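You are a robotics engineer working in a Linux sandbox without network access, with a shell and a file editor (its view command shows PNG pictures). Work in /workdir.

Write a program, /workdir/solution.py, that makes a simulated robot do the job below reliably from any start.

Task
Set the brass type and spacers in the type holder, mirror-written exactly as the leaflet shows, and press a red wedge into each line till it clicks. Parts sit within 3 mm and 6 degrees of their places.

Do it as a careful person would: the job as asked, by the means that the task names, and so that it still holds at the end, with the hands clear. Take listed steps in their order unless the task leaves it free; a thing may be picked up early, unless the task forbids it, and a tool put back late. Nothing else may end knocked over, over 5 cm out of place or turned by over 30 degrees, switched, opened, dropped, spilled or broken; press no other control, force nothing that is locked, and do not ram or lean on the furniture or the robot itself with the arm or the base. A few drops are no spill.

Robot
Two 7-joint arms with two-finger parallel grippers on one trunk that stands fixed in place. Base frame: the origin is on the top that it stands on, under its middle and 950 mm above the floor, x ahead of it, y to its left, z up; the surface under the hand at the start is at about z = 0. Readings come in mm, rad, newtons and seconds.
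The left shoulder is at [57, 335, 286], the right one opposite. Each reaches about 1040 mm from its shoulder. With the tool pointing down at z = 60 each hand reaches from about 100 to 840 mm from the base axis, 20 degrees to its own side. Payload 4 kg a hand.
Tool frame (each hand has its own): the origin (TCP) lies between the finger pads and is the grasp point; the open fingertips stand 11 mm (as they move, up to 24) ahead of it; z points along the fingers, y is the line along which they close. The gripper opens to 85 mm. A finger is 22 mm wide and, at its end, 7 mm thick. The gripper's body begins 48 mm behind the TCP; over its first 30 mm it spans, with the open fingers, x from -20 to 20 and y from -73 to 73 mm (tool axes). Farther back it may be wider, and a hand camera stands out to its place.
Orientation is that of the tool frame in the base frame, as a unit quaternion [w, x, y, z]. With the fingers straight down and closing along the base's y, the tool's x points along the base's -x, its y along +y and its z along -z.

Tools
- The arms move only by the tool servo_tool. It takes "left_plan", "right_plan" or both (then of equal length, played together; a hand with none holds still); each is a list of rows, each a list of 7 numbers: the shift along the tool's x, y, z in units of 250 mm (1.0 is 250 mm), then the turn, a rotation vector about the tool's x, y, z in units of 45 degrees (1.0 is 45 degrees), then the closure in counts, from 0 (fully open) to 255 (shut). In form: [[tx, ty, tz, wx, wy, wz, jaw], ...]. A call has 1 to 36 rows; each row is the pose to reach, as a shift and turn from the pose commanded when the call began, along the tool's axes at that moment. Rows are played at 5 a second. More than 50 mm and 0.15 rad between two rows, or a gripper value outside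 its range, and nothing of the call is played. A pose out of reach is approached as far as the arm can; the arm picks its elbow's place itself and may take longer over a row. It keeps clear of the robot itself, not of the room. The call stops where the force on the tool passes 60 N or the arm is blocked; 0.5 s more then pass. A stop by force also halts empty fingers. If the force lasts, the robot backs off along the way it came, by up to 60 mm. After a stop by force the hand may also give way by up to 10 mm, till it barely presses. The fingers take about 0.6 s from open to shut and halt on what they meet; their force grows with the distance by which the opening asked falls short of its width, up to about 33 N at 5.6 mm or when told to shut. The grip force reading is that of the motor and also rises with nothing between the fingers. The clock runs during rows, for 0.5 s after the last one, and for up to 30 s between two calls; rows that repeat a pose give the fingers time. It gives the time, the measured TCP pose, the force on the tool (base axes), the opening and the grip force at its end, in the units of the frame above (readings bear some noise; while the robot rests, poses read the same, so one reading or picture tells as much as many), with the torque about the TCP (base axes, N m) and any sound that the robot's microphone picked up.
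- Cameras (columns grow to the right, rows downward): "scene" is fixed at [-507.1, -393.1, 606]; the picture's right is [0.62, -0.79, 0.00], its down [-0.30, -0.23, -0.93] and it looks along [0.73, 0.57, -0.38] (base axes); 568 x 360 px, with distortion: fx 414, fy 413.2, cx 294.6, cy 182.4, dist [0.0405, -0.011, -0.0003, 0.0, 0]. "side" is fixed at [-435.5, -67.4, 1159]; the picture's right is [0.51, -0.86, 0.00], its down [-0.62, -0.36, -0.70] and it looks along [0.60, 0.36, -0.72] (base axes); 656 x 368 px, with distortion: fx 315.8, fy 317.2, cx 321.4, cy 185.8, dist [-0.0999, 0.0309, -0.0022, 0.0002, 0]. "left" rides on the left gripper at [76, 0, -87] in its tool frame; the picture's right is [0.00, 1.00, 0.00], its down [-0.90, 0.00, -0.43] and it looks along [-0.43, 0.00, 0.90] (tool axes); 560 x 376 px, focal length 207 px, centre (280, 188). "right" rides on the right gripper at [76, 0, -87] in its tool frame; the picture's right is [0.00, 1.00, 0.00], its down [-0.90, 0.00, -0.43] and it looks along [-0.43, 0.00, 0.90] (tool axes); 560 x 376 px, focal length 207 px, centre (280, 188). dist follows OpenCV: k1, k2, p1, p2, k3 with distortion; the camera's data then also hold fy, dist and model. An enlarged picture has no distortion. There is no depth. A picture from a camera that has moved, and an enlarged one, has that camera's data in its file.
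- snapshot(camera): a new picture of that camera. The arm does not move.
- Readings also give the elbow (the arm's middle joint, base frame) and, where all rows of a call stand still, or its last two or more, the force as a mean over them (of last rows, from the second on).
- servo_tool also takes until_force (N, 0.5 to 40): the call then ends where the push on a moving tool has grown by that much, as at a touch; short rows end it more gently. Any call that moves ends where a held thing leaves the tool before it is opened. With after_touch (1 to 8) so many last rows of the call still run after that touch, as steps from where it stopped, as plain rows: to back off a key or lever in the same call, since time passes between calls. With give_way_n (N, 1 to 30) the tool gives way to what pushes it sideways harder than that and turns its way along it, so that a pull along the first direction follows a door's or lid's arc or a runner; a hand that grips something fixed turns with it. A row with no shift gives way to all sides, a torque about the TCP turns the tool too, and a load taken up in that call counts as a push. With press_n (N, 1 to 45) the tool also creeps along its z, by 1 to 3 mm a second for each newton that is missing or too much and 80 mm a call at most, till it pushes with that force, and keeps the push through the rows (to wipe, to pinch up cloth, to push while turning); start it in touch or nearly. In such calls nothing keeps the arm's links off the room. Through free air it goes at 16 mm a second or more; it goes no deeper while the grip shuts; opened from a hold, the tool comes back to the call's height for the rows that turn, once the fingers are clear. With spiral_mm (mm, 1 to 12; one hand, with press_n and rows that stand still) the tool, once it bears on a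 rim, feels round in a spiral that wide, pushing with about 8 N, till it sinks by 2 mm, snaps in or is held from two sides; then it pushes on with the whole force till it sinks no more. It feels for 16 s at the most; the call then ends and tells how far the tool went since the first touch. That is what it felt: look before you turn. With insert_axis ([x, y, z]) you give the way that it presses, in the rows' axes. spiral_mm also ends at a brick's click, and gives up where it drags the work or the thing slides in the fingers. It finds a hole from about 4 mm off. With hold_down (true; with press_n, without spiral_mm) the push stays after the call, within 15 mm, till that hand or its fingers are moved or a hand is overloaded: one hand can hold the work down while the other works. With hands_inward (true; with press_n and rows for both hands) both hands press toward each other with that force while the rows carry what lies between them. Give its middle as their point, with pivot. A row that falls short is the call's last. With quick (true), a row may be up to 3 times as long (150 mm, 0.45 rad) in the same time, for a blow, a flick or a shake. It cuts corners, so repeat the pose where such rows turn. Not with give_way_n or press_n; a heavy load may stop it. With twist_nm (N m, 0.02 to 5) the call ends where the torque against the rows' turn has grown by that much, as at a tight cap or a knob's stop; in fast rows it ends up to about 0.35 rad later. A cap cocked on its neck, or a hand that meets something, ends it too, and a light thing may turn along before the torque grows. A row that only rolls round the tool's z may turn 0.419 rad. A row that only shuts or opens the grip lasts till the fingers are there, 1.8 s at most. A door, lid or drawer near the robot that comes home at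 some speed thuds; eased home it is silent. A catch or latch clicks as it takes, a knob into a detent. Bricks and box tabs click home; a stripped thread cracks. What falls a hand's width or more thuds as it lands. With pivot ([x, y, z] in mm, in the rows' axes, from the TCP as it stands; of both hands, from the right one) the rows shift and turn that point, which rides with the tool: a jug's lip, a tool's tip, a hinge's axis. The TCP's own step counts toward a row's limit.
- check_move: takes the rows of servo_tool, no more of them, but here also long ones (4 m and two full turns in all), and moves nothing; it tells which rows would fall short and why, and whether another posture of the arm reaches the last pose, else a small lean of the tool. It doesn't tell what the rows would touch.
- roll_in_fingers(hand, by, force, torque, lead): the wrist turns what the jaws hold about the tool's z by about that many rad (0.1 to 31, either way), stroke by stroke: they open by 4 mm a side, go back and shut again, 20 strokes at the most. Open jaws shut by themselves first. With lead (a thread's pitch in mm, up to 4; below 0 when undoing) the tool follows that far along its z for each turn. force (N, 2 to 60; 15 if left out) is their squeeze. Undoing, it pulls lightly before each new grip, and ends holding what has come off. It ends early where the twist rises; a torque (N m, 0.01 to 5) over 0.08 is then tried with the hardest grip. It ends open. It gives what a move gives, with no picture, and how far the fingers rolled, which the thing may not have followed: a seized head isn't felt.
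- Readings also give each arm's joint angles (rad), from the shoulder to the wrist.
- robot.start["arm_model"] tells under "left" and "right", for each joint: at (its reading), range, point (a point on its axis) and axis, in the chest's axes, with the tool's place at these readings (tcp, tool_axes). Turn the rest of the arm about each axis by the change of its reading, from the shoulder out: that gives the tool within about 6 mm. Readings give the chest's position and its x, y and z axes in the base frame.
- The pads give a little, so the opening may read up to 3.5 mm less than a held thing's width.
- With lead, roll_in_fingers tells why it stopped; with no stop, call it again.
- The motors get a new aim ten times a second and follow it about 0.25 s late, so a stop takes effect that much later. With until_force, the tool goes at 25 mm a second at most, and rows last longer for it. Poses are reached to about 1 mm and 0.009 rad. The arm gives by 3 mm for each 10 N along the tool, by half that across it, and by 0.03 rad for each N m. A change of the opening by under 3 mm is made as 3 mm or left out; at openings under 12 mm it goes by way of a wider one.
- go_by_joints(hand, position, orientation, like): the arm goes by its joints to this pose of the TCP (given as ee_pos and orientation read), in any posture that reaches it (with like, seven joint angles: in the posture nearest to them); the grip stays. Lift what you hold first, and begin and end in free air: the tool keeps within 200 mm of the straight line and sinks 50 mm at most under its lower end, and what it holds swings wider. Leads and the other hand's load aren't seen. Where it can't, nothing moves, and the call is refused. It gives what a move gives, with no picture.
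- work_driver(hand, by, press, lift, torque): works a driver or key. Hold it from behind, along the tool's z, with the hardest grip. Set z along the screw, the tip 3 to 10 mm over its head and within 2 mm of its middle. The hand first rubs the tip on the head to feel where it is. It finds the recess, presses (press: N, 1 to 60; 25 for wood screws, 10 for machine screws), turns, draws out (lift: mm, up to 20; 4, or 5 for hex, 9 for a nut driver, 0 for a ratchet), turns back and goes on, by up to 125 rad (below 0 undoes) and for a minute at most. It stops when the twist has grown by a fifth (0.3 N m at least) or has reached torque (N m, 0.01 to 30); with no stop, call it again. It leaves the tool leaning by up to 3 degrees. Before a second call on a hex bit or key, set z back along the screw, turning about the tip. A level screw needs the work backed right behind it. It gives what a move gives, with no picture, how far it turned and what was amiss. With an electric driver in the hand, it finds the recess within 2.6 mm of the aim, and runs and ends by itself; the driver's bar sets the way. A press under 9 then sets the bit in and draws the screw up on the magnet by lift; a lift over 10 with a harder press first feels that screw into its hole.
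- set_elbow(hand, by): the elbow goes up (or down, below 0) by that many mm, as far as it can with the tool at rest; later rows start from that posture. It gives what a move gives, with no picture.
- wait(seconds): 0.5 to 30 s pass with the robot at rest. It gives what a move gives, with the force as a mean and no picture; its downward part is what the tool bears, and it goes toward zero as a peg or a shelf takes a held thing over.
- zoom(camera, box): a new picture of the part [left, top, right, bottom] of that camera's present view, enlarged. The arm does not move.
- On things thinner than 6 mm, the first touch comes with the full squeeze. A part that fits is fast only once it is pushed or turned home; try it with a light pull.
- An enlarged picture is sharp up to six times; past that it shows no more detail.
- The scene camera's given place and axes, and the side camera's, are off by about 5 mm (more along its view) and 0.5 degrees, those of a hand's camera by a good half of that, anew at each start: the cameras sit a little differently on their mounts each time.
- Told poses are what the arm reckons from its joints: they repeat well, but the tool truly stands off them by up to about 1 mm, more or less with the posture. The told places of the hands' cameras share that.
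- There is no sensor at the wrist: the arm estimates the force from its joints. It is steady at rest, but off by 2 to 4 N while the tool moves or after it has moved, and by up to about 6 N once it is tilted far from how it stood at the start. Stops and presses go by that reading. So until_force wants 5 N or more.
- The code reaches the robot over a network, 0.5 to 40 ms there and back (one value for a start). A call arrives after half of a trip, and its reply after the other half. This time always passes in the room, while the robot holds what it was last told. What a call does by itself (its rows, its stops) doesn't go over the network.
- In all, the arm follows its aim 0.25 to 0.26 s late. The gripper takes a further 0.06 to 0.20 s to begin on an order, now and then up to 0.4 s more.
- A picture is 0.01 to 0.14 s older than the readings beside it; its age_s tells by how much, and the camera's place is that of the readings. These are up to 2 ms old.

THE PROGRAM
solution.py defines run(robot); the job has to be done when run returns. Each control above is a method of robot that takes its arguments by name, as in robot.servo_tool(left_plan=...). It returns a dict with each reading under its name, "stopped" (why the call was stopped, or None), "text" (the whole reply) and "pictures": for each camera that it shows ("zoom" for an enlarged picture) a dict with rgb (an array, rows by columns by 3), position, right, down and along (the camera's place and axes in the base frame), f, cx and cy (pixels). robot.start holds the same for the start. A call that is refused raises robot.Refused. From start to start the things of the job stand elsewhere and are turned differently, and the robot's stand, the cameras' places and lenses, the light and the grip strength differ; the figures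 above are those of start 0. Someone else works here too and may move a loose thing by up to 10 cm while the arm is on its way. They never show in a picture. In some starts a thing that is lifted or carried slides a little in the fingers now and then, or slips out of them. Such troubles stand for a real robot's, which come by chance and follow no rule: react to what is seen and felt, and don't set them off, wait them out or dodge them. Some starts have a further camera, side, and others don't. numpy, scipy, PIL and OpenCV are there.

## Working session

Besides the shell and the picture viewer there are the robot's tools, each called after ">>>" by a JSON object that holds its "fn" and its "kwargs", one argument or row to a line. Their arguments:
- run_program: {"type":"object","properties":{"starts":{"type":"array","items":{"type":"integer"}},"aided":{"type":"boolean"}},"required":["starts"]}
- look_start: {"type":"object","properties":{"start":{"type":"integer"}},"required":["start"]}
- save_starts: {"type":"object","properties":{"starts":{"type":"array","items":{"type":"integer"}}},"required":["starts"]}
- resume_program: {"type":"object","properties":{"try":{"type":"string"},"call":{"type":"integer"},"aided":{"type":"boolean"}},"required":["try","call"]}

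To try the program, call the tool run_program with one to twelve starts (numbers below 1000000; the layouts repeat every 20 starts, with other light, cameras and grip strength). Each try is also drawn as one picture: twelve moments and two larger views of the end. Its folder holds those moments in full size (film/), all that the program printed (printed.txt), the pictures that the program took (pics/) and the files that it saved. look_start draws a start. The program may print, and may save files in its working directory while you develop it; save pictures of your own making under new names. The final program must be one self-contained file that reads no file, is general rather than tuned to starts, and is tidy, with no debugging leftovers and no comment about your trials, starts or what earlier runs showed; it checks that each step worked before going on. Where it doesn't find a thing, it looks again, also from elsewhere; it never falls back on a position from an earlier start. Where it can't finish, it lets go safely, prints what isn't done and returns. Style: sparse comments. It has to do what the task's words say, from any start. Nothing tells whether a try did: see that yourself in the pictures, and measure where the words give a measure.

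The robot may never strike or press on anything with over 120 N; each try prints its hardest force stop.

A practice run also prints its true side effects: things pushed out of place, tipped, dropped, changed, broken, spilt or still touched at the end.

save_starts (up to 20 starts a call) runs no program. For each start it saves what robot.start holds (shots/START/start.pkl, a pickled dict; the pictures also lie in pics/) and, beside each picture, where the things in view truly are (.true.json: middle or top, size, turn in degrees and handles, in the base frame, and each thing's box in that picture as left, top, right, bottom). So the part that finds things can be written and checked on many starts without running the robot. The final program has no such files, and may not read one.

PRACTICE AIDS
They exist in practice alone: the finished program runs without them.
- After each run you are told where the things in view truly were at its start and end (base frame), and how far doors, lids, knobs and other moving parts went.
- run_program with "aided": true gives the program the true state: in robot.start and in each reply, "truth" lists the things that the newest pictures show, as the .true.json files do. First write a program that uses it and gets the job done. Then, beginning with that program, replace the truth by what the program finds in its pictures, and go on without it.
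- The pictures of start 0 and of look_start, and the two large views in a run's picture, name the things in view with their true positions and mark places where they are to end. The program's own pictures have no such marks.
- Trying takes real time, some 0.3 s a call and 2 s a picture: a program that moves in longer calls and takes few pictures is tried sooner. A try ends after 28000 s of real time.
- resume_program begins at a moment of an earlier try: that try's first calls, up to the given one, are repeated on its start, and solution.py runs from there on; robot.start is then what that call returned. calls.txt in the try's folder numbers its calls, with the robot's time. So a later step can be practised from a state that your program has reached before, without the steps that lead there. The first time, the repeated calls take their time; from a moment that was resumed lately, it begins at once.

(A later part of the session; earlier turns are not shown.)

```bash
cd /workdir && cat dev/p4.py; sed -n 278,302p dev/p5.py
```

```text
# ---------------------------------------------------------------- planning

FLIP = np.diag([1.0, -1.0, -1.0])


class Grip:
    """A hand pose in a piece's frame; the fingers close along the y of the axes and come from their z."""

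    def __init__(self, shape, axes, corner, depth, tilt, cost=0.0, spare=8.0):
        half, lean = np.abs(axes.T) @ shape.half, FLIP @ about(EY, tilt)
        lowest = [corner, 0, half[2] - depth]
        hand = Pose(lowest - 11 * lean[:, 0] * (1 if tilt <= 0 else -1), lean)
        face = hand.inv()(grid(*[np.linspace(-0.95, 0.95, 20)] * 2).reshape(-1, 3)[:, [0, 2, 1]] * half)
        pad = (np.abs(face[:, 0]) < 11) & (face[:, 2] < 0)
        self.area = 4 * half[0] * half[2] * pad.mean()
        off_middle = abs(hand(face[pad])[:, 0].mean()) if pad.any() else 0
        self.hand, self.width = Pose(R=axes) * hand, np.ptp(shape.corners @ axes[:, 1])
        self.gap, self.tilt, self.on_faces = self.width + spare, tilt, np.abs(axes[:, 1]).max() > 0.99
        self.cost = cost + 400 / (min(self.area, 170) + 1) + 0.03 * depth + 0.3 * off_middle + 0.12 * abs(tilt) + 8 - spare


def setting_grips(shape):
    """Grips that leave the side toward the line's last piece free."""
    for tilt in (0, -8, -15, 10, -22, -29):
        for depth in (9.5, 8, 6.5):
            edge = min(11, shape.half[0] - 1.2 - (depth + 1) * np.tan(np.radians(max(0, -tilt))))
            for spare in (8, 5):
                yield Grip(shape, np.eye(3), edge - (tilt > 0) * 22 * np.cos(np.radians(tilt)), depth, tilt, spare=spare)


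def free_grips(shape, axes, tilts):
    x, _, z = np.abs(axes.T) @ shape.half
    for tilt in tilts:
        if abs(tilt) < 25:
            corners = np.arange(x - 4, 24, 4)
        elif abs(tilt) < 30:
            corners = x - np.arange(0, 9, 2)
        else:
            # After a quarter turn the pad's other corner is the low one, and has to clear the table too.
            corners = 22 * np.cos(np.radians(tilt)) - x + np.array([1.6, 3, 5, 8])
        for corner, depth, spare in product(corners, np.arange(2 * z - 1.6, 3, -2.4), (9, 5)):
            grip = Grip(shape, axes, corner if tilt <= 0 else -corner, depth, tilt, 6 * abs(axes[2, 1]), spare)
            if grip.area > 30:
                yield grip


def axes_for(up):
    return [Q for Q in QUARTER_TURNS if Q[:, 2] @ up > 0.9]


def turning_grips(shape, up):
    """Grips that can bring a lying piece a quarter turn nearer to standing, each with the new up."""
    for axes in axes_for(up):
        for side, tilts in ((1, (-35, -40)), (-1, (50, 55))):
            new_up = side * axes[:, 0]
            if new_up[2] > 0.9 or up[2] < -0.9 and abs(new_up[0]) > 0.9:
                yield from ((grip, new_up) for grip in free_grips(shape, axes, tilts))


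def edge_grips(piece):
    """Level grips across a slanting piece, the deeper the better."""
    for edge in [*piece.pose.R.T, *-piece.pose.R.T]:
        if abs(edge[2]) < 0.9:
            for grip in free_grips(piece.shape, piece.pose.R.T @ about(EZ, bearing(edge)), (0,)):
                grip.cost += 3 * (piece.pose(grip.hand.p)[2] - piece.bottom)
                yield grip


def distances(hand, gap, points, load=()):
    boxes = [*hand_boxes(gap), *load]
    centres, halves = np.array([pose.p for pose, _ in boxes]), np.array([half for _, half in boxes])
    margin = np.where(centres[:, 2] < -24, 3.0, 0.0)
    local = hand.inv()(points)
    local = local[(np.abs(local[:, :2]) < [125, 100]).all(1)]
    lowest = (hand(centres)[:, 2] - halves @ np.abs(hand.R[2]) - 2 * margin).min()
    return ((np.abs(local[:, None] - centres) - halves).max(2) - margin).min(1), lowest


def lowest_point(hand, gap):
    return distances(hand, gap, np.zeros((0, 3)))[1]


class Scene:
    """What is known to stand on the table, and the moves that it leaves room for."""

    STAGES = (125, 15), (125, -30), (125, 55), (95, -5), (150, -5), (95, 40), (150, 35), (160, -40), (90, -45)

    def __init__(self, arm):
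        self.arm, self.holder, self.anchor, self.loose, self.failed = arm, None, None, [], []
        self.clutter, self.tall = np.zeros((2, 0, 3))

    def note_clutter(self, points, ways, covered):
        """Keeps the edge points of the tray, the stamps and whatever else is no known piece."""
        keep = outside(points, [p.box for p in self.loose if p.clear or p.sure], 2.5) & (points[:, 2] > 9)
        keep &= outside(points, [self.holder.box], [10, 5, 70]) & covered(points)
        low, raised = points[keep & (points[:, 2] < 17)], keep & (points[:, 2] > 17)
        high = points[raised][corners_in(points[raised], ways[raised]) > 3]
        high = high[outside(high, [p.box for p in self.loose if p.clear or p.sure], 10)]
        high = high[cKDTree(high).query_ball_point(high, 16, return_length=True) > 25]
        tall, clutter = high[high[:, 2] > 42] + 12 * EZ, np.vstack([low * [1, 1, 0] + 12 * EZ, high])
        self.tall, self.clutter = (np.unique(np.round(np.vstack([old[~covered(old)], new]) / 2) * 2, axis=0)
                                   for old, new in ((self.tall, tall), (self.clutter, clutter)))

    def forget_clutter(self, piece):
        """Drops the points that turn out to be a piece's own."""
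        self.clutter = self.clutter[outside(self.clutter, [piece.box], np.where(self.clutter[:, 2:] > 13, 8, 1.5))]
        self.tall = self.tall[outside(self.tall - 12 * EZ, [piece.box], 8)]

    def solids(self, without=None):
        things = [self.holder, *(p for p in self.loose if p is not without)]
        return np.vstack([self.tall] + [thing.pose(thing.shape.skin) for thing in things])

    def on_holder(self, piece):
        return piece.bottom > 12 and not outside(piece.pose.p[None], [self.holder.box], [3, 3, 50])[0]

    def neighbours(self, piece):
        distance = {other: np.linalg.norm(other.pose.p - piece.pose.p) for other in self.loose if other is not piece}
        return sorted((other for other in distance if distance[other] < 50), key=distance.get)

    def trespass(self, hand, margin=12.0):
        """How far the hand reaches into the room of the jars behind the holder (x) and of the leaflet beside it (y)."""
        x, y, z = (hand(BULK) - [*self.anchor, 0] + [margin, margin, -margin]).T
        by_jars, by_leaflet = z < 300, (z < 265) & (x > 0.59 * z - 65)
        return np.array([(x[by_jars] - 230).max(initial=0), (y[by_leaflet] - 110).max(initial=0), 0])

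    def among_tall_things(self, hand, margin=0.0):
        """By how much the wrist or the camera leaves the open space over the holder and the tray."""
        x, y, z = (hand([[0, 0, -130], [0, 0, -380], [60, 0, -130]]) - [*self.anchor, 0]).T
        low = np.minimum(z, 300)
        beyond = np.max([np.abs(x) - 175 - 0.1 * low, y - 65 - 0.2 * low, -y - 400 - 0.3 * low], 0)
        return max(*self.trespass(hand, margin), np.minimum(beyond, 330 - z).max())

    def risk(self, pose, grip, solids, floor=0.0):
        """The cost of having the open hand round a piece at this pose."""
        hand = pose * grip.hand
        strain = max(self.arm.strain(hand), self.arm.strain(hand.moved(45 * EZ)))
        if strain == np.inf:
            return np.inf
        gaps, lowest = distances(hand, grip.gap, solids)
        room = gaps.min(initial=9)
        if room < 0.3 or lowest < floor + 1.2:
            return np.inf
        repeats = sum(np.interp(np.linalg.norm(hand.p - other.p), [2, 5, 25], [100, 50, 0]) for other in self.failed
                      if abs(hand.R[:, 1] @ other.R[:, 1]) > 0.9 and lowest < lowest_point(other, grip.gap) + 1)
        brushes = np.clip(2.5 - distances(hand, grip.gap, self.clutter)[0], 0, 2.5).sum()
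        cramp = 3 * max(0, 3 - room) + max(0, floor + 4 - lowest) + 12 * self.among_tall_things(hand, 8)
        return strain + cramp + repeats + brushes

    def slot(self, shape, line):
        return self.holder.pose * self.holder.shape.slot(shape, line)

    def seated(self, piece, line):
        """Whether the piece stands the right way round in the line's next place."""
        off = self.slot(piece.shape, line).inv() * piece.pose
        x, y, z = off.p
        return (min(angle_of(off.R @ twin) for twin in piece.shape.twins) < 6 and -5 < x < 3 and abs(y) < 1.5
                and -2 < z < (8.5 if piece.name == "wedge" else 1.8))

    def usable(self, shape, line):
        """The grips that the arm can take at the slot; if possible away from the tall things, and not steep."""
        slot = self.slot(shape, line)
        grips = [grip for grip in setting_grips(shape) if self.arm.reaches(slot * grip.hand, 3)]
        cramps = {grip.tilt: self.among_tall_things(slot * grip.hand, 3) for grip in grips}
        ranks = {tilt: (cramp // 12, max(15, abs(tilt)), cramp) for tilt, cramp in cramps.items()}
        return [grip for grip in grips if ranks[grip.tilt] == min(ranks.values())]

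    def free_spots(self, solids):
        things = np.vstack([solids, self.clutter])[:, :2]
        room = [np.linalg.norm(things - spot, axis=1).min() for spot in self.anchor + self.STAGES]
        return [self.anchor + self.STAGES[k] for k in sorted(range(len(room)), key=lambda k: -min(room[k], 30))]

    def stages(self, shape, up, usable, solids):
        """Free places on the table for a piece with this side up, each with the cost of going on from there."""
        axes = axes_for(up)[0]
        onward = usable if up[2] > 0.9 else [grip for grip, _ in turning_grips(shape, up)]
        nominal = Pose([0, 0, np.abs(up) @ shape.half + RELIEF * (up[2] < -0.9 and bool(shape.glyph))], axes.T)
        onward = sorted((g for g in onward if lowest_point(nominal * g.hand, g.gap) > 1.5), key=lambda g: g.cost)[:2]
        found = []
        for k, spot in enumerate(self.free_spots(solids)[:3]):
            for yaw in range(0, 360, 15):
                pose = Pose([*spot, 0], about(EZ, yaw)) * nominal
                found.append((k + min((self.risk(pose, grip, solids) for grip in onward), default=np.inf), pose))
        found.sort(key=lambda f: f[0])
        # A piece that is put down awkwardly can be turned to the best of these places by one more move.
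        return [(min(cost, found[0][0] + 40), pose) for cost, pose in found if found[0][0] < np.inf]

    def plan(self, piece, line, moves=0, aside=False):
        """The next move for a piece, after so many: its pose, a grip, and a place on the table or None for its slot."""
        shape, solids = piece.shape, self.solids(piece)
        usable = self.usable(shape, line)
        options = []
        for twin in shape.twins:
            pose = piece.pose * Pose(R=twin)
            up = np.round(pose.R.T @ squared(pose.R)[:, 2])
            if up[2] < 1:
                options += [(25 + grip.cost + 50 * (up[2] < 0), pose, grip, tuple(new_up))
                            for grip, new_up in turning_grips(shape, up)]
            elif not aside:
                options += [(grip.cost, pose, grip, "slot") for grip in usable]
            if twin is shape.twins[0]:
                detour = 45 + 15 * (up[2] < 1) + 50 * (up[2] < 0) + 15 * min(moves, 5)
                options += [(detour + grip.cost, pose, grip, tuple(up)) for axes in axes_for(up)
                            for grip in free_grips(shape, axes, (0, -15, 15, -28, 28))]
                options += [(detour + 60 + grip.cost, pose, grip, "as it is") for grip in edge_grips(piece) if piece.lean > 8]
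        as_it_is = [(0, Pose([*spot, piece.pose.p[2] - piece.bottom], piece.pose.R)) for spot in self.free_spots(solids)[:2]]
        goals, best = {"slot": [(0, None)], "as it is": as_it_is}, (np.inf, None, None, None)
        for cost, pose, grip, way in sorted(options, key=lambda option: option[0]):
            if cost >= best[0]:
                break
            cost += self.risk(pose, grip, solids, max(0.0, piece.bottom))
            if cost >= best[0]:
                continue
            if way not in goals:
                goals[way] = self.stages(shape, np.array(way), usable, solids)
            for onward, goal in goals[way]:
                if cost + onward >= best[0] or goal and lowest_point(goal * grip.hand, grip.gap) < 1.2:
                    break
                total = cost + onward + (self.risk(goal, grip, solids) if goal else 0)
                if total < best[0]:
                    best = total, pose, grip, goal
        log('plan', piece.name, best[0], best[2] and (sp(best[2].hand), round(best[2].area), float(best[2].gap), best[2].on_faces), best[3] and sp(best[3]))
        return best[1:] if best[2] else None
                piece.shape = shape
                return piece

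    def just_handled(self, piece):
        return self.last_seen is not None and np.linalg.norm(piece.pose.p[:2] - self.last_seen[:2]) < 28

    def find(self, name):
        """A piece of this name whose pose is known; looks ever farther afield for it."""
        scene, searches = self.scene, [self.TILES, self.OUTER_TILES, self.TILES]
        if self.to_search is not None:
            self.survey([self.to_search[:2] - scene.anchor], anywhere=True)
            self.to_search = None
        elif self.last_seen is not None:
            searches.insert(0, [self.last_seen[:2] - scene.anchor])
        for _ in range(60):
            named = sorted((p for p in scene.loose if p.name == name),
                           key=lambda p: (not self.just_handled(p), not p.sure, not p.upright, -p.score))
            if named and named[0].sure:
                return named[0]
            if piece := self.stand_in_for(name):
                return piece
            unsure = sorted((p for p in scene.loose if not p.sure and (p.shape.colour == "red") == (name == "wedge")),
                            key=lambda p: (p.shape.colour != SHAPES[name].colour, -p.score))
            if named or unsure:
                self.examine((named + unsure)[0])
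```

```bash
cd /workdir && cat t41.py; cat t42.py; cat lib.py; cat fin.py; cat mk.sh; ls runs | tail -20; cat dev/dbg.py
```

```text
from lib import *
d='runs/029_start85'; fs=sorted(glob.glob(d+'/state_*'),key=lambda s:s[-8:]); T=[]
for n in (506,514,557,'prev'):
    if n=='prev': n=max(k for k in (int(f[-8:-4]) for f in glob.glob(d+'/view*')) if k<int(max(f for f in fs if int(f[-8:-4])<506 and 'S_' in f)[-8:-4]))
    S=state([f for f in fs if int(f[-8:-4])<n][-1]); v=view(d,n); F=S.holder.shape
    screens=[(S.holder.pose*p.pose,p.shape.half) for p in F.pieces]; seen=Piece(F,S.holder.pose).fit([v],screens=screens,play=RESTING)
    pts,normal,off,cl,ln=seen.evidence(v,1.0,screens); I=draw(v,k=1.5); ac=np.abs(normal@seen.pose.R[:,0])>0.8
    for u,c,o,a in zip((v.pixels(pts)+.5)*1.5-.5,cl,off,ac):
        if a: cv2.circle(I,tuple(np.int32(u)),2,(0,int(255*c),int(255*(1-c))),-1)
    print(n,seen.match,seen.judge([v],screens,across=seen.pose.R[:,0]).match); T.append(I)
cv2.imwrite('o.png',np.vstack([np.hstack(T[:2]),np.hstack(T[2:])]))
from lib import *
import re
for d in sys.argv[1:]:
    fs=sorted(glob.glob(d+'/state_*'),key=lambda s:s[-8:]); S=state(fs[-1]); H0=state(fs[0]).holder.pose; log_=open(d+'/log.txt').read()
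    still=[float(m) for m in re.findall(r'still \S+ \S+ \[ *(\S+)',log_)][-19:]
    gaps=[]
    for pieces in S.holder.shape.lines:
        w=np.array([2*p.shape.half[0] for p in pieces]); gaps+=list(80.5-np.cumsum(w)+w/2-[p.pose.p[0] for p in pieces])
    f=lambda a:' '.join('%4.1f'%x for x in a)
    print(d[5:]); print('  model gap',f(gaps))
    if len(still)==19==len(gaps): print('  seen gap ',f(np.array(gaps)-still))
    print('  holder dx',f([H0.inv()(state(g).holder.pose.p)[0] for g in fs[1:]]))
import sys,pickle,time,glob,os
os.environ['OPENBLAS_NUM_THREADS']='1'
for f in('p0','p1','p2','p3','p4','p5'):
    if os.path.exists(f'/workdir/dev/{f}.py'): exec(compile(open(f'/workdir/dev/{f}.py').read(),f'dev/{f}.py','exec'))
from mont import mont
cv2.setNumThreads(1)
np.set_printoptions(precision=2,suppress=True,linewidth=220)
def L(f): return pickle.load(open(f,'rb'))
def log(*a): print(*['%.2f'%b if isinstance(b,(float,np.floating)) else b for b in a])
def unpack(raw,mount=None,balance=None):
    if isinstance(raw,list): return [unpack(r,mount,balance) for r in raw]
    v=View(raw['picture'],mount or Pose(*raw['mount']),raw['balance'] if balance is None else balance); v.raw=raw
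    v.screens=[(Pose(p,R),h) for p,R,h in raw.get('screens',[])]; return v
def draw(v,things=(),boxes=(),k=1,col=(0,255,0)):
    I=np.ascontiguousarray(v.raw['picture']['rgb'][...,::-1]); I=cv2.resize(I,None,fx=k,fy=k,interpolation=cv2.INTER_CUBIC)
    for t in things:
        p=t.pose(t.shape.outline(t.pose.inv()(v.pose.p))[0]); p=p[v.sees(p)]
        for u in (v.pixels(p)+.5)*k-.5: cv2.circle(I,tuple(np.int32(u*16)),10,col,-1,cv2.LINE_AA,4)
    for P,h in boxes:
        c=P(np.vstack([rectangle(-h[0],h[0],-h[1],h[1],z) for z in(-h[2],h[2])])); u=np.int32((v.pixels(c)+.5)*k)
        for a,b in [(i,(i+1)%4) for i in range(4)]+[(4+i,4+(i+1)%4) for i in range(4)]+[(i,i+4) for i in range(4)]: cv2.line(I,tuple(u[a]),tuple(u[b]),(255,255,0),1)
    return I
def show(p): return f'{p.name:5s} sc {p.score:4.0f} m {p.match:.2f} at {np.round(p.pose.p,1)} up {np.round(p.pose.R[2],1)} lean {p.lean:.0f} low {p.corners[:,2].min():.1f} yaw {wrap(p.pose.yaw):.0f}'
def sp(P): return f'{np.round(P.p,2)} {np.round(np.degrees(turn_of(P.R)),1)}'
def state(f):
    d=L(f) if isinstance(f,str) else f; g=lambda t: (lambda p:(setattr(p,'score',t[3]),setattr(p,'match',t[4]),setattr(p,'sure',t[5]),p)[-1])(Piece(SHAPES[t[0]],Pose(t[1],t[2])))
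    arm=Arm.__new__(Arm); arm.sign=1; arm.shoulder=np.array([57.,335,286])
    S=Scene(arm); S.anchor=d['anchor']; S.holder=Piece(Holder(),Pose(*d['holder'])); S.loose=[g(t) for t in d['loose']]; S.holder.shape.lines=tuple([g(t) for t in l] for l in d['lines']); S.clutter,S.tall=d['clutter'],d['tall']; return S
def view(d,n): return unpack(L(f'{d}/view{n:04d}.pkl'))
_state0=state
def state(f):
    S=_state0(f)
    for p in S.holder.shape.pieces: p.pose.p[2]=Holder.FLOOR+p.shape.half[2]
    return S
import re, subprocess
src = ''.join(open(f'dev/p{i}.py').read() for i in range(6))
out = []
for line in src.split('\n'):
    s = line.strip()
    if re.match(r'(log|keep|save_state)\(', s):
        continue
    if s.startswith('self.force = '):
        continue
    out.append(line)
open('solution.py', 'w').write('\n'.join(out).rstrip('\n') + '\n')
subprocess.run('python -m py_compile solution.py; wc -l solution.py; grep -nE "log\\(|keep\\(|save_state|_count|_tb|\\.force" solution.py; python -m pyflakes solution.py 2>/dev/null', shell=True)
#!/bin/bash
cd /workdir; cat dev/p0.py dev/p1.py dev/p2.py dev/p3.py dev/p4.py dev/p5.py $(for f in "$@"; do echo dev/$f.py; done) > solution.py; python -m py_compile solution.py; wc -l solution.py
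025_start73
026_start75
026_start76
026_start78
026_start79
026_start82
026_start84
027_start1000
027_start2001
027_start30003
027_start409
027_start5014
027_start617
028_start62
029_start83
029_start85
029_start86
029_start87
029_start89
029_start96


import pickle as _pickle, time as _time, traceback as _tb
np.set_printoptions(precision=2, suppress=True, linewidth=250)
_log = open('log.txt', 'a'); _t0 = _time.time(); _count = [0]
def log(*a):
    _log.write('[%d %.0f] ' % (_count[0], _time.time() - _t0) + ' '.join('%.2f' % b if isinstance(b, (float, np.floating)) else str(b) for b in a) + '\n'); _log.flush()
def keep(name, thing):
    _pickle.dump(thing, open(name + '.pkl', 'wb'))
def pack(views):
    return [v.raw for v in views]
_view_init = View.__init__
def _init(self, picture, mount, balance=1.0):
    _view_init(self, picture, mount, balance); self.raw = dict(picture=picture, mount=(mount.p, mount.R), balance=balance, call=_count[0])
View.__init__ = _init
_picture = Arm.picture
def _pic(self, points):
    v = _picture(self, points); v.raw.update(screens=[(p.p, p.R, h) for p, h in v.screens], hand=(self.pose.p, self.pose.R), gap=self.gap)
    keep('view%04d' % _count[0], v.raw); return v
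Arm.picture = _pic
class Spy:
    def __init__(self, robot):
        self._r = robot; self.start = dict(robot.start); self.Refused = robot.Refused
        if 'left' not in self.start.get('pictures', {}):
            r = robot.snapshot(camera='left'); _count[0] += 1
            self.start['pictures'] = dict(left=r['pictures']['left'], right=r['pictures']['left'])
            if 'left_ee_pos' not in self.start: self.start.update({k: v for k, v in robot.wait(seconds=0.5).items() if k != 'pictures'}); _count[0] += 1
    def __getattr__(self, name):
        def call(**kw):
            _count[0] += 1; r = getattr(self._r, name)(**kw)
            if 'left_ee_pos' in r:
                odd = [l for l in r['text'].split('\n') if not l.startswith(('left_', 'right_', 'chest', 'head pan', 'clock', 'truth', 'left joints', 'right joints')) and 'joints allow' not in l]
                with open('moves.txt', 'a') as f: f.write(f"{_count[0]} {name} {len(kw.get('left_plan', []))} t {r['clock']} p {r['left_ee_pos']} F {r['left_ft_force']} w {r['left_grip_width']} j {r['left_joint angles']} el {r['left_elbow']} {odd or ''}\n")
                if odd and name == 'servo_tool' and not any('as much as was asked' in l for l in odd): log('TEXT', odd)
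            return r
        return call

def show(p): return f'{p.name} sc {p.score:.0f} m {p.match:.2f} at {np.round(p.pose.p,1)} up {np.round(p.pose.R[2],1)} lean {p.lean:.0f} low {p.corners[:,2].min():.1f} yaw {wrap(p.pose.yaw):.0f}'
def sp(P): return f'{np.round(P.p,2)} {np.round(np.degrees(turn_of(P.R)),1)}'
def snapshot(job):
    S = job.scene; f = lambda p: (p.name, p.pose.p.copy(), p.pose.R.copy(), p.score, p.match, p.sure)
    return dict(call=_count[0], mount=(job.arm.mount.p, job.arm.mount.R), balance=job.arm.balance, jaw=job.arm.jaw, anchor=S.anchor,
         holder=(S.holder.pose.p, S.holder.pose.R), loose=[f(p) for p in S.loose], lines=[[f(p) for p in l] for l in job.forme.lines], clutter=S.clutter, tall=S.tall, give=job.pad_give)
def save_state(job, tag):
    keep('state_%s_%04d' % (tag, _count[0]), snapshot(job))
def load_state(job, d):
    def g(t):
        p = Piece(SHAPES[t[0]], Pose(t[1], t[2])); p.score, p.match, p.sure = t[3:]; return p
    S = job.scene; _count[0] += d['call']; job.arm.mount = Pose(*d['mount']); job.arm.balance = d['balance']; job.arm.jaw = d['jaw']; S.anchor = d['anchor']
    S.holder = Piece(job.forme, Pose(*d['holder'])); S.loose = [g(t) for t in d['loose']]; job.forme.lines = tuple([g(t) for t in l] for l in d['lines']); S.clutter, S.tall = d['clutter'], d['tall']; job.pad_give = d.get('give', [])
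_run = run
def run(robot):
    try: _run(Spy(robot))
    except Exception: log(_tb.format_exc()); print('CRASH')
```

```bash
cd /workdir && cat sub.py && python - <<'E'
from sub import sub
sub('p5', "* Pose((5 + tilt / 4) * EX, FLIP @ about(EY, tilt))", "* Pose(5 * (tilt == 0) * EX, FLIP @ about(EY, tilt))")
sub('p5', "insert_axis=(-hand.R[2]).tolist()", "insert_axis=unit(EZ - hand.R[2]).tolist()")
E
grep -n "channel" runs/029_start85/log.txt | head -60; ls runs/029_start85 | head -30; ls runs/0[12]*/log.txt | wc -l
```

```text
def sub(f,a,b):
    f='/workdir/dev/'+f+'.py'; s=open(f).read(); assert s.count(a)==1,(f,a,s.count(a)); open(f,'w').write(s.replace(a,b))
73:[241 1954] channel 0.83 0.85 [-0.26 -0.    0.04] [-0.  0.  0.]
88:[284 2210] channel 0.83 0.92 [-0.13  0.11  0.  ] [-0. -0. -0.]
91:[290 2233] channel 0.80 0.78 [0.15 0.19 0.  ] [-0.  -0.  -0.2]
127:[375 2889] channel 0.86 0.87 [ 0.16 -0.06  0.  ] [-0.  -0.   0.2]
130:[381 2907] channel 0.82 0.77 [-0.12  0.06  0.  ] [-0.  -0.  -0.1]
138:[389 2945] channel 0.83 0.80 [0.19 0.03 0.  ] [-0.  -0.   0.1]
141:[395 2970] channel 0.80 0.79 [ 0.13 -0.29  0.  ] [-0. -0. -0.]
149:[403 3002] channel 0.82 0.80 [0.08 0.21 0.01] [-0.  -0.   0.1]
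152:[409 3028] channel 0.79 0.73 [-0.08 -0.2   0.  ] [-0. -0. -0.]
160:[417 3067] channel 0.82 0.77 [ 0.26 -0.01  0.  ] [-0.  0.  0.]
163:[423 3089] channel 0.80 0.75 [0.12 0.17 0.  ] [-0. -0. -0.]
186:[478 3365] channel 0.80 0.69 [-0.12 -0.41  0.  ] [-0.  0. -0.]
189:[484 3386] channel 0.79 0.74 [-0.22  0.02  0.  ] [-0.  0. -0.]
197:[492 3423] channel 0.73 0.50 [0.08 0.05 0.01] [ 0.  0. -0.]
200:[498 3445] channel 0.81 0.79 [0.01 0.01 0.  ] [-0.   0.  -0.1]
208:[506 3488] channel 0.62 0.29 [-0.31 -0.12  0.01] [-0.  0. -0.]
212:[510 3517] channel 0.60 0.26 [-0.46 -0.14  0.01] [-0.  0. -0.]
216:[514 3544] channel 0.59 0.21 [-0.48  0.07  0.01] [-0.   0.   0.1]
220:[518 3569] channel 0.60 0.28 [-0.46 -0.06  0.01] [-0.   0.   0.1]
224:[522 3596] channel 0.61 0.24 [-0.43  0.16  0.01] [-0.  0. -0.]
236:[549 3726] channel 0.58 0.20 [-0.37  0.01  0.01] [-0.  0.  0.]
240:[553 3763] channel 0.64 0.33 [-0.48 -0.02  0.  ] [-0.   0.   0.1]
244:[557 3792] channel 0.62 0.27 [-0.27  0.47  0.  ] [-0.  0.  0.]
248:[561 3821] channel 0.63 0.35 [-0.13  0.26  0.  ] [-0.  0. -0.]
251:[567 3848] channel 0.74 0.51 [0.33 0.13 0.  ] [-0.  0.  0.]
259:[575 3892] channel 0.51 0.36 [-1.15 -0.9   0.01] [-0.   0.  -0.4]
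262:[581 3911] channel 0.68 0.65 [-0.41  0.79  0.  ] [-0.   0.   0.5]
271:[598 4040] channel 0.69 0.73 [ 0.11 -0.19  0.01] [-0.   0.  -0.1]
273:[603 4058] channel 0.67 0.70 [-0.01  0.    0.01] [-0.  0. -0.]
284:[615 4159] channel 0.70 0.63 [0.36 0.65 0.  ] [-0. -0. -0.]
287:[621 4183] channel 0.72 0.67 [0.33 0.15 0.  ] [-0.  -0.  -0.1]
295:[629 4218] channel 0.67 0.59 [ 0.34 -0.1   0.  ] [-0.  -0.   0.3]
298:[635 4242] channel 0.72 0.67 [-0.04 -0.12  0.  ] [-0.  0.  0.]
306:[643 4285] channel 0.68 0.62 [ 0.04 -0.19  0.  ] [0.  0.  0.1]
309:[649 4309] channel 0.72 0.66 [-0.16 -0.05  0.  ] [0. 0. 0.]
317:[657 4354] channel 0.68 0.63 [-0.05 -0.15  0.  ] [ 0.   0.  -0.1]
320:[663 4379] channel 0.68 0.63 [-0.21  0.12  0.  ] [0. 0. 0.]
328:[671 4412] channel 0.64 0.61 [0.08 0.18 0.  ] [0. 0. 0.]
331:[677 4435] channel 0.65 0.62 [ 0.25 -0.31  0.  ] [0. 0. 0.]
339:[685 4479] channel 0.57 0.50 [-0.2   0.33  0.01] [-0.  0.  0.]
342:[691 4504] channel 0.66 0.62 [ 0.03 -0.2   0.  ] [0. 0. 0.]
350:[699 4550] channel 0.52 0.45 [-0.39  0.2   0.01] [-0.   0.  -0.3]
353:[705 4573] channel 0.64 0.60 [0.3  0.17 0.  ] [0.  0.  0.4]
361:[713 4613] channel 0.56 0.52 [0.01 0.08 0.  ] [0.  0.  0.3]
364:[719 4639] channel 0.58 0.55 [-0.43 -0.49  0.01] [ 0.   0.  -0.6]
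387:[780 5014] channel 0.69 0.71 [0.1  0.47 0.  ] [0.  0.  0.2]
389:[785 5033] channel 0.63 0.68 [-0.13 -0.11  0.  ] [ 0.   0.  -0.1]
396:[795 5094] channel 0.59 0.53 [ 0.46 -0.18  0.03] [ 0.  0. -0.]
calls.txt
film
film.png
log.txt
moves.txt
near0089.pkl
near0100.pkl
near0113.pkl
near0121.pkl
near0129.pkl
near0152.pkl
near0177.pkl
near0205.pkl
near0220.pkl
near0228.pkl
near0249.pkl
near0276.pkl
near0316.pkl
near0340.pkl
near0365.pkl
near0444.pkl
near0470.pkl
near0541.pkl
near0590.pkl
near0728.pkl
near0749.pkl
near0772.pkl
pics
printed.txt
solution.py
69
```

```bash
cd /workdir && cat > t43.py <<'E'
from lib import *
import re
def across(seen,v,screens,extra):
    slack=0.15+0.5*v.pixel_size(seen.pose.p)+extra
    _,normal,offset,clarity,lengths=seen.evidence(v,2*slack,screens)
    lengths=2*lengths*(np.abs(normal@seen.pose.R[:,0])>0.5)
    return lengths@(clarity*np.exp(-0.5*(offset/slack)**2))/max(lengths.sum(),40)
EX_=(0,0.15,0.3,0.5); out=[]
rng=np.random.default_rng(0)
for d in sys.argv[2:]:
    fs=sorted(glob.glob(d+'/state_*'),key=lambda s:s[-8:])
    if not fs: continue
    for m in re.finditer(r'^\[(\d+) \d+\] channel (\S+)',open(d+'/log.txt').read(),re.M):
        n=int(m[1])
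        if not os.path.exists(f'{d}/view{n:04d}.pkl'): continue
        prev=[f for f in fs if int(f[-8:-4])<n]
        if not prev: continue
        S=state(prev[-1]); v=view(d,n); F=S.holder.shape
        def run_(pose):
            screens=[(pose*p.pose,p.shape.half) for p in F.pieces]
            seen=Piece(F,pose).fit([v],screens=screens,play=RESTING)
            return seen,[seen.match]+[across(seen,v,screens,e) for e in EX_]
        t,r=run_(S.holder.pose); out.append((d,n,len(F.pieces),0,np.linalg.norm(t.pose.p-S.holder.pose.p),*r))
        for s in rng.choice([4,6,9,13,17,25,35,50,70],3,replace=False)*rng.choice([-1,1],3):
            q,r=run_(t.pose*Pose([s,0,0])); out.append((d,n,len(F.pieces),s,abs(t.pose.inv()(q.pose.p)[0]),*r))
pickle.dump(out,open(sys.argv[1],'wb'))
E
(time python t43.py ta.pkl runs/029* runs/025*) > a.txt 2>&1 &
(time python t43.py tb.pkl runs/026* runs/024*) > b.txt 2>&1; wait; cat a.txt b.txt
python - <<'E'
import pickle,numpy as np
np.set_printoptions(precision=2,suppress=True,linewidth=200)
o=pickle.load(open('/workdir/ta.pkl','rb'))+pickle.load(open('/workdir/tb.pkl','rb'))
A=np.array([r[1:] for r in o],float)
T=A[(A[:,2]==0)&(A[:,3]<2)]; Fp=A[(A[:,2]!=0)&(A[:,3]>2.5)]
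print(len(T),len(Fp))
print('true  pct 0,1,5,50\n',np.percentile(T[:,4:],[0,0.5,1,5,50],axis=0))
print('false pct 50,95,99,100\n',np.percentile(Fp[:,4:],[50,95,99,100],axis=0))
G=Fp[Fp[:,4]>0.45]; print('false with general>0.45',len(G)); print(np.percentile(G[:,4:],[50,95,99,100],axis=0))
for k in range(5,9):
  for th in (0.3,0.35,0.4,0.45,0.5):
    print(k-5,th,'missed true',np.sum((T[:,4]<=0.45)|(T[:,k]<=th)),'false acc',np.sum(G[:,k]>th))
E
```

```text
real	3m14.289s
user	3m12.395s
sys	0m0.328s

real	0m16.176s
user	0m15.745s
sys	0m0.083s
516 1543
true  pct 0,1,5,50
 [[0.4  0.24 0.41 0.52 0.55]
 [0.44 0.29 0.44 0.55 0.56]
 [0.45 0.39 0.5  0.56 0.56]
 [0.53 0.48 0.57 0.62 0.63]
 [0.65 0.7  0.76 0.78 0.79]]
false pct 50,95,99,100
 [[0.38 0.2  0.26 0.31 0.34]
 [0.62 0.33 0.39 0.44 0.48]
 [0.65 0.45 0.5  0.55 0.6 ]
 [0.81 0.86 0.86 0.85 0.86]]
false with general>0.45 536
[[0.55 0.21 0.27 0.31 0.35]
 [0.64 0.41 0.46 0.48 0.53]
 [0.68 0.76 0.77 0.77 0.79]
 [0.81 0.86 0.86 0.85 0.86]]
0 0.3 missed true 9 false acc 81
0 0.35 missed true 9 false acc 47
0 0.4 missed true 10 false acc 30
0 0.45 missed true 18 false acc 16
0 0.5 missed true 35 false acc 11
1 0.3 missed true 5 false acc 187
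1 0.35 missed true 5 false acc 93
1 0.4 missed true 5 false acc 51
1 0.45 missed true 8 false acc 30
1 0.5 missed true 9 false acc 16
2 0.3 missed true 5 false acc 294
2 0.35 missed true 5 false acc 182
2 0.4 missed true 5 false acc 97
2 0.45 missed true 5 false acc 44
2 0.5 missed true 5 false acc 26
3 0.3 missed true 5 false acc 371
3 0.35 missed true 5 false acc 256
3 0.4 missed true 5 false acc 145
3 0.45 missed true 5 false acc 68
3 0.5 missed true 5 false acc 38
```

```bash
cd /workdir && python - <<'E'
import pickle,numpy as np
np.set_printoptions(precision=2,suppress=True,linewidth=200)
o=pickle.load(open('/workdir/ta.pkl','rb'))+pickle.load(open('/workdir/tb.pkl','rb'))
print('true low')
for r in o:
    if r[3]==0 and (r[5]<0.48 or r[8]<0.58): print(r[0][5:],r[1:4],np.array(r[4:]))
print('false high')
for r in o:
    if r[3]!=0 and r[4]>2.5 and r[5]>0.45 and r[8]>0.48: print(r[0][5:],r[1:3],int(r[3]),np.array(r[4:]))
E
ls runs/02[3-6]*/log.txt
```

```text
true low
029_start85 (506, 7, 0) [0.48 0.49 0.27 0.44 0.56 0.64]
029_start85 (518, 7, 0) [0.61 0.55 0.3  0.44 0.55 0.62]
029_start85 (549, 7, 0) [0.28 0.53 0.29 0.45 0.55 0.6 ]
029_start85 (575, 8, 0) [1.3  0.4  0.24 0.41 0.52 0.56]
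029_start85 (713, 17, 0) [0.07 0.42 0.4  0.49 0.56 0.56]
029_start87 (353, 17, 0) [0.42 0.45 0.45 0.52 0.57 0.56]
029_start89 (473, 17, 0) [0.39 0.44 0.41 0.5  0.56 0.58]
025_start58 (455, 17, 0) [0.35 0.45 0.44 0.52 0.57 0.56]
025_start70 (487, 17, 0) [0.34 0.48 0.48 0.54 0.58 0.57]
025_start71 (588, 17, 0) [0.32 0.48 0.46 0.52 0.56 0.56]
025_start73 (524, 17, 0) [0.54 0.46 0.44 0.52 0.56 0.55]
024_start67 (720, 17, 0) [0.39 0.44 0.45 0.53 0.57 0.57]
false high
029_start83 (71, 0) -50 [46.71  0.62  0.45  0.48  0.51  0.54]
029_start83 (85, 1) 17 [16.47  0.5   0.26  0.4   0.48  0.56]
029_start83 (91, 1) 17 [16.9   0.48  0.36  0.47  0.53  0.59]
029_start83 (113, 3) 17 [17.14  0.57  0.52  0.6   0.65  0.69]
029_start85 (290, 0) 17 [19.66  0.52  0.72  0.76  0.76  0.79]
029_start85 (389, 2) 17 [16.42  0.56  0.44  0.51  0.55  0.62]
029_start85 (395, 2) 17 [16.35  0.57  0.41  0.49  0.55  0.6 ]
029_start85 (553, 7) 6 [6.34 0.53 0.44 0.5  0.53 0.53]
029_start86 (71, 0) 17 [14.43  0.58  0.77  0.77  0.77  0.78]
029_start87 (74, 0) 13 [13.39  0.57  0.77  0.78  0.78  0.78]
029_start87 (80, 0) 17 [19.51  0.48  0.81  0.81  0.82  0.84]
029_start89 (310, 11) -35 [34.62  0.51  0.4   0.49  0.54  0.59]
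029_start96 (77, 0) -4 [7.69 0.65 0.42 0.48 0.52 0.56]
029_start96 (77, 0) -9 [7.82 0.66 0.43 0.49 0.53 0.56]
029_start96 (77, 0) 17 [19.4   0.57  0.86  0.86  0.85  0.86]
029_start96 (91, 1) 17 [16.68  0.52  0.49  0.52  0.57  0.63]
029_start96 (121, 3) 17 [16.91  0.63  0.34  0.48  0.58  0.61]
025_start58 (105, 2) 17 [16.21  0.55  0.42  0.51  0.56  0.61]
025_start68 (130, 0) 13 [13.19  0.62  0.78  0.78  0.79  0.79]
025_start68 (174, 3) 17 [17.08  0.59  0.47  0.57  0.63  0.67]
025_start68 (188, 4) -17 [17.14  0.66  0.36  0.43  0.48  0.53]
025_start70 (84, 1) 13 [12.14  0.49  0.44  0.45  0.48  0.52]
025_start70 (188, 8) 6 [6.95 0.49 0.42 0.46 0.52 0.54]
025_start71 (77, 0) 17 [19.33  0.54  0.74  0.74  0.73  0.76]
025_start71 (119, 3) 17 [17.41  0.61  0.5   0.57  0.6   0.6 ]
025_start72 (83, 0) -35 [32.    0.64  0.48  0.52  0.54  0.56]
025_start72 (89, 0) -6 [7.88 0.57 0.46 0.5  0.52 0.53]
025_start72 (417, 12) -35 [34.27  0.46  0.4   0.46  0.49  0.47]
025_start73 (412, 10) -35 [34.33  0.79  0.69  0.73  0.76  0.81]
024_start67 (496, 10) -35 [34.46  0.81  0.76  0.79  0.8   0.84]
runs/023_start67/log.txt
runs/024_start67/log.txt
runs/025_start58/log.txt
runs/025_start68/log.txt
runs/025_start70/log.txt
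runs/025_start71/log.txt
runs/025_start72/log.txt
runs/025_start73/log.txt
```

```bash
cd /workdir && python - <<'E'
from sub import sub
sub('p1', """            slack = 0.15 + 0.5 * view.pixel_size(self.pose.p)
""", """            slack = (0.15 if across is None else 0.45) + 0.5 * view.pixel_size(self.pose.p)
""")
sub('p5', "def track_holder(self, views):", "def track_holder(self, views, just_found=False):")
sub('p5', """        found = seen.match > 0.45 and seen.judge(views, screens, across=seen.pose.R[:, 0]).match > 0.35
""", """        least = 0.33 if just_found else 0.45
        found = seen.match > least and seen.judge(views, screens, across=seen.pose.R[:, 0]).match > least
""")
sub('p5', """        for _ in range(5):
            if not (self.fit_to_set() and self.arm.reaches(goal())):
                break
            self.travel(goal())
            if not self.track_holder([self.check_hold([self.beside(slot)])]):
                self.find_holder()
""", """        just_found = False
        for _ in range(5):
            if not (self.fit_to_set() and self.arm.reaches(goal())):
                break
            self.travel(goal())
            if not self.track_holder([self.check_hold([self.beside(slot)])], just_found):
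                self.find_holder()
                just_found = True
""")
E
grep -n "across" dev/p*.py; cat mkres.py; cat R1 R2 | head -20; sed -n 1,200p kin.py | head -80
```

```text
dev/p1.py:203:    def judge(self, views, screens=(), across=None):
dev/p1.py:204:        """Sets match (the share of the outline seen, or of the part across an axis) and score (to rank guesses by)."""
dev/p1.py:207:            slack = (0.15 if across is None else 0.45) + 0.5 * view.pixel_size(self.pose.p)
dev/p1.py:209:            if across is not None:
dev/p1.py:210:                lengths = 2 * lengths * (np.abs(normal @ across) > 0.5)
dev/p1.py:316:                across = field @ np.float32([np.cos(np.radians(2 * angle)), np.sin(np.radians(2 * angle))])
dev/p1.py:317:                across = cv2.warpAffine(across, np.c_[R[:2, :2].T, mid - R[:2, :2].T @ [nx, ny]], tuple(2 * mid))
dev/p1.py:318:                stubs = cv2.blur(across, (9, 1))
dev/p1.py:323:                flanks, run = cv2.blur(across, (1, 2 * end - 3)), np.cumsum(across, 1)
dev/p2.py:241:    across = np.sum(ways[pairs[:, 0]] * ways[pairs[:, 1]], 1) < -0.5
dev/p2.py:242:    return np.bincount(pairs[across].ravel(), minlength=len(points))
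dev/p4.py:63:    """Level grips across a slanting piece, the deeper the better."""
dev/p5.py:164:        found = seen.match > least and seen.judge(views, screens, across=seen.pose.R[:, 0]).match > least
dev/p5.py:384:        log('hold', seen.match, seen.match, sp(expected.inv() * seen.pose), 'across', np.linalg.norm(np.cross(seen.pose.p - expected.p, unit(expected.p - view.pose.p))), 'gap', arm.gap)
import sys,pickle,base64,zlib,subprocess
d=pickle.load(open(sys.argv[1],'rb')); n=int(sys.argv[2])
open('dev/res.py','w').write(f'''
import base64 as _b, zlib as _z
STATE = _pickle.loads(_z.decompress(_b.b64decode({base64.b64encode(zlib.compress(pickle.dumps(d)))!r})))
class _Stop(Exception): pass
_save = save_state
def save_state(job, tag):
    _save(job, tag)
    if len(job.forme.pieces) >= {n}: raise _Stop
def run(robot):
    try:
        job = Job(Spy(robot)); load_state(job, STATE)
        try: job.set_lines()
        except _Stop: pass
        print(job.faults()); job.withdraw()
    except Exception: log(_tb.format_exc()); print('CRASH')
''')
subprocess.run(['./mk.sh','dbg','res',*sys.argv[3:]]); print('call',d['call'])
runs/021_start60 runs/021_start61 runs/017_start62 runs/021_start63 runs/022_start64 runs/021_start65 runs/021_start66 runs/021_start67 runs/025_start68 runs/022_start69
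runs/025_start70 runs/025_start71 runs/025_start72 runs/025_start73 runs/022_start74 runs/014_start55 runs/014_start56 runs/017_start77 runs/025_start58 runs/017_start59
"""Kinematic replay of the whole job on a perfect robot; reports how deep the hand gets into the envelope of the tall things."""
import sys,os
SRC=os.environ.get('SRC','dev')
import lib
from lib import *
for f in('p0','p1','p2','p3','p4','p5'): exec(compile(open(f'/workdir/{SRC}/{f}.py').read(),f'{SRC}/{f}.py','exec'),lib.__dict__)
from lib import *
for n in('log','keep','save_state','pack','snapshot'): setattr(lib,n,lambda *a:None)
lib._count=[0]
ring=np.array([[40*np.cos(a),40*np.sin(a),-z] for a in np.arange(12)*np.pi/6 for z in range(110,381,20)])
OUT=np.vstack([ring,[[x,s*y,-z] for s in(-1,1) for x,y,zs in((92,22,(105,130)),(72,47,(160,180)),(-57,18,(102,135)),(20,70,(72,100)),(-20,70,(72,100))) for z in zs]])
def depth(h,anchor):
    x,y,z=(h(OUT)-[*anchor,0]).T
    return np.minimum.reduce([y-110,265-z,(x+65-0.59*z)*0.86,215-x]).max(), np.minimum(x-230,260-z).max(), np.minimum.reduce([-y-425,120-z,x]).max()
class Dummy:
    def __init__(s): s.screens=[]; s.pose=Pose()
class Robot:
    class Refused(Exception): pass
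    def __init__(s,anchor):
        s.tip=hand_at([anchor[0]+100,anchor[1]-30,165],90); s.gap=85; s.block=0; s.anchor=anchor; s.worst=[]; s.rows=0; s.slow=0; s.tag=''; s.bad=[]
        s.k=Arm.__new__(Arm); s.k.sign=1; s.k.shoulder=np.array([57.,335,286]); s.start=dict(s.reply(),pictures=dict(left=None))
    def reply(s,text=''):
        t=s.tip*Pose(-TIP*EZ); x,y,z,w=Rotation.from_matrix(t.R).as_quat()
        return {'left_ee_pos':t.p,'left_orientation':[w,x,y,z],'left_grip_width':s.gap,'left_joint angles':np.radians([0,0,0,90,0,70,180-s.k.twist(s.tip)]),'left_elbow':s.k.highest_elbow(s.tip),'stopped':None,'left_ft_force':[0,0,0],'text':text}
    def servo_tool(s,left_plan,**o):
        t=s.tip*Pose(-TIP*EZ); last=t; assert len(left_plan)<=36
        w=[]
        for r in left_plan:
            q=t*Pose(np.array(r[:3])*250,spin(np.array(r[3:6])*np.pi/4))
            assert np.linalg.norm(q.p-last.p)<50 and angle_of(q.R@last.R.T)<8.59,(q.p-last.p,angle_of(q.R@last.R.T))
            if 'until_force' in o: s.slow+=np.linalg.norm(q.p-last.p)/25
            last=q; s.tip=q*Pose(TIP*EZ); d=np.array(depth(s.tip,s.anchor)); w.append((d.max(),int(d.argmax()),s.tag,np.int32(s.tip.p-[*s.anchor,0]).tolist(),int(s.tip.yaw%360),int(np.degrees(np.arccos(min(1,-s.tip.R[2,2]))))))
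            if not s.k.reaches(s.tip,-8): s.bad.append(w[-1][2:])
        s.worst.append(max(w)); s.rows+=len(left_plan)+2.5; s.gap=max(s.block,85.2*(1-left_plan[-1][6]/255))
        return s.reply('heard click' if 'press_n' in o else '')
Arm.picture=lambda s,p:Dummy()
def fit(s,*a,**k): s.match=1.0; return s
Piece.fit=fit
lib.in_the_fingers=lambda p,v,h:fit(p)
lib.identify=lambda p,*a:p
Job.track_holder=lambda s,v:True
def examine(s,g):
    top=s.top_near(g.pose.p,15); s.robot.tag='scan'+g.name; s.scan(g.pose.p,(34,28),s.LOOK_HEIGHT+top-37,65,top)
    if g.shape.glyph and abs(g.pose.R[2,2])<0.72:
        s.robot.tag='side'+g.name; f=unit(g.pose.R[:,2]*[1,1,0]); s.look(cube(g.pose.p,25),g.pose.p+160*f,90,bearing(-f))
    g.sure=True; g.score=max(g.score,50); s.scene.forget_clutter(g)
    if g.lean<12: g.pose=g.lying_at(g.pose.p)
Job.examine=examine
Job.survey=lambda s,*a,**k:None
def wrapped(name,before=None):
    f=getattr(Job,name)
    def g(s,*a,**k):
        s.robot.tag=name+' '+(s.held.name if s.held else getattr(a[0],'name','') if a else '')
        if before: before(s,*a)
        return f(s,*a,**k)
    setattr(Job,name,g)
def onpick(s,p,g): s.robot.block=g.width; s.picks.append((p.name,g.tilt,round(g.area)))
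wrapped('pick',onpick); wrapped('put_down'); wrapped('insert'); wrapped('press_wedge',lambda s,w:setattr(s.robot,'block',0)); wrapped('view_holder')
def replay(run):
    S=state(glob.glob(f'{run}/state_start*')[0]); S.loose=[p for p in S.loose if p.score>25]
    have=Counter(p.name for p in S.loose)
    for p in sorted(S.loose,key=lambda p:p.score):
        for n in STOCK-have:
            if have[p.name]>STOCK[p.name]: have[p.name]-=1; have[n]+=1; p.shape=SHAPES[n]; p.pose=p.lying_at(p.pose.p); break
    for k,n in enumerate((STOCK-have).elements()):
        p=Piece(SHAPES[n],Pose([*(S.anchor+[170,-120-45*k]),0],about(EZ,-90))); p.pose=p.lying_at(p.pose.p); p.score=50; S.loose.append(p)
    R=Robot(S.anchor); J=Job(R); S.arm=J.arm; J.scene=S; J.forme=S.holder.shape; J.picks=[]; err=''
    try: J.set_lines(); J.view_holder(); J.withdraw()
    except GiveUp as e: err=str(e)
    W=sorted(R.worst,reverse=True)
    print(run[5:],'picks',len(J.picks),'t %.0f slow %.0f'%(R.rows/5,R.slow),'>0:',sum(w[0]>0 for w in W),'unreach',len(R.bad),R.bad[:1],'wedge',[p[1:] for p in J.picks if p[0]=='wedge'],err)
    seen=set()
    for w in W:
        if w[0]>-3 and w[2] not in seen and len(seen)<3: seen.add(w[2]); print('     %.0f'%w[0],*w[1:])
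    sys.stdout.flush()
if __name__=='__main__':
    for run in sys.argv[1:]: replay(run)
```

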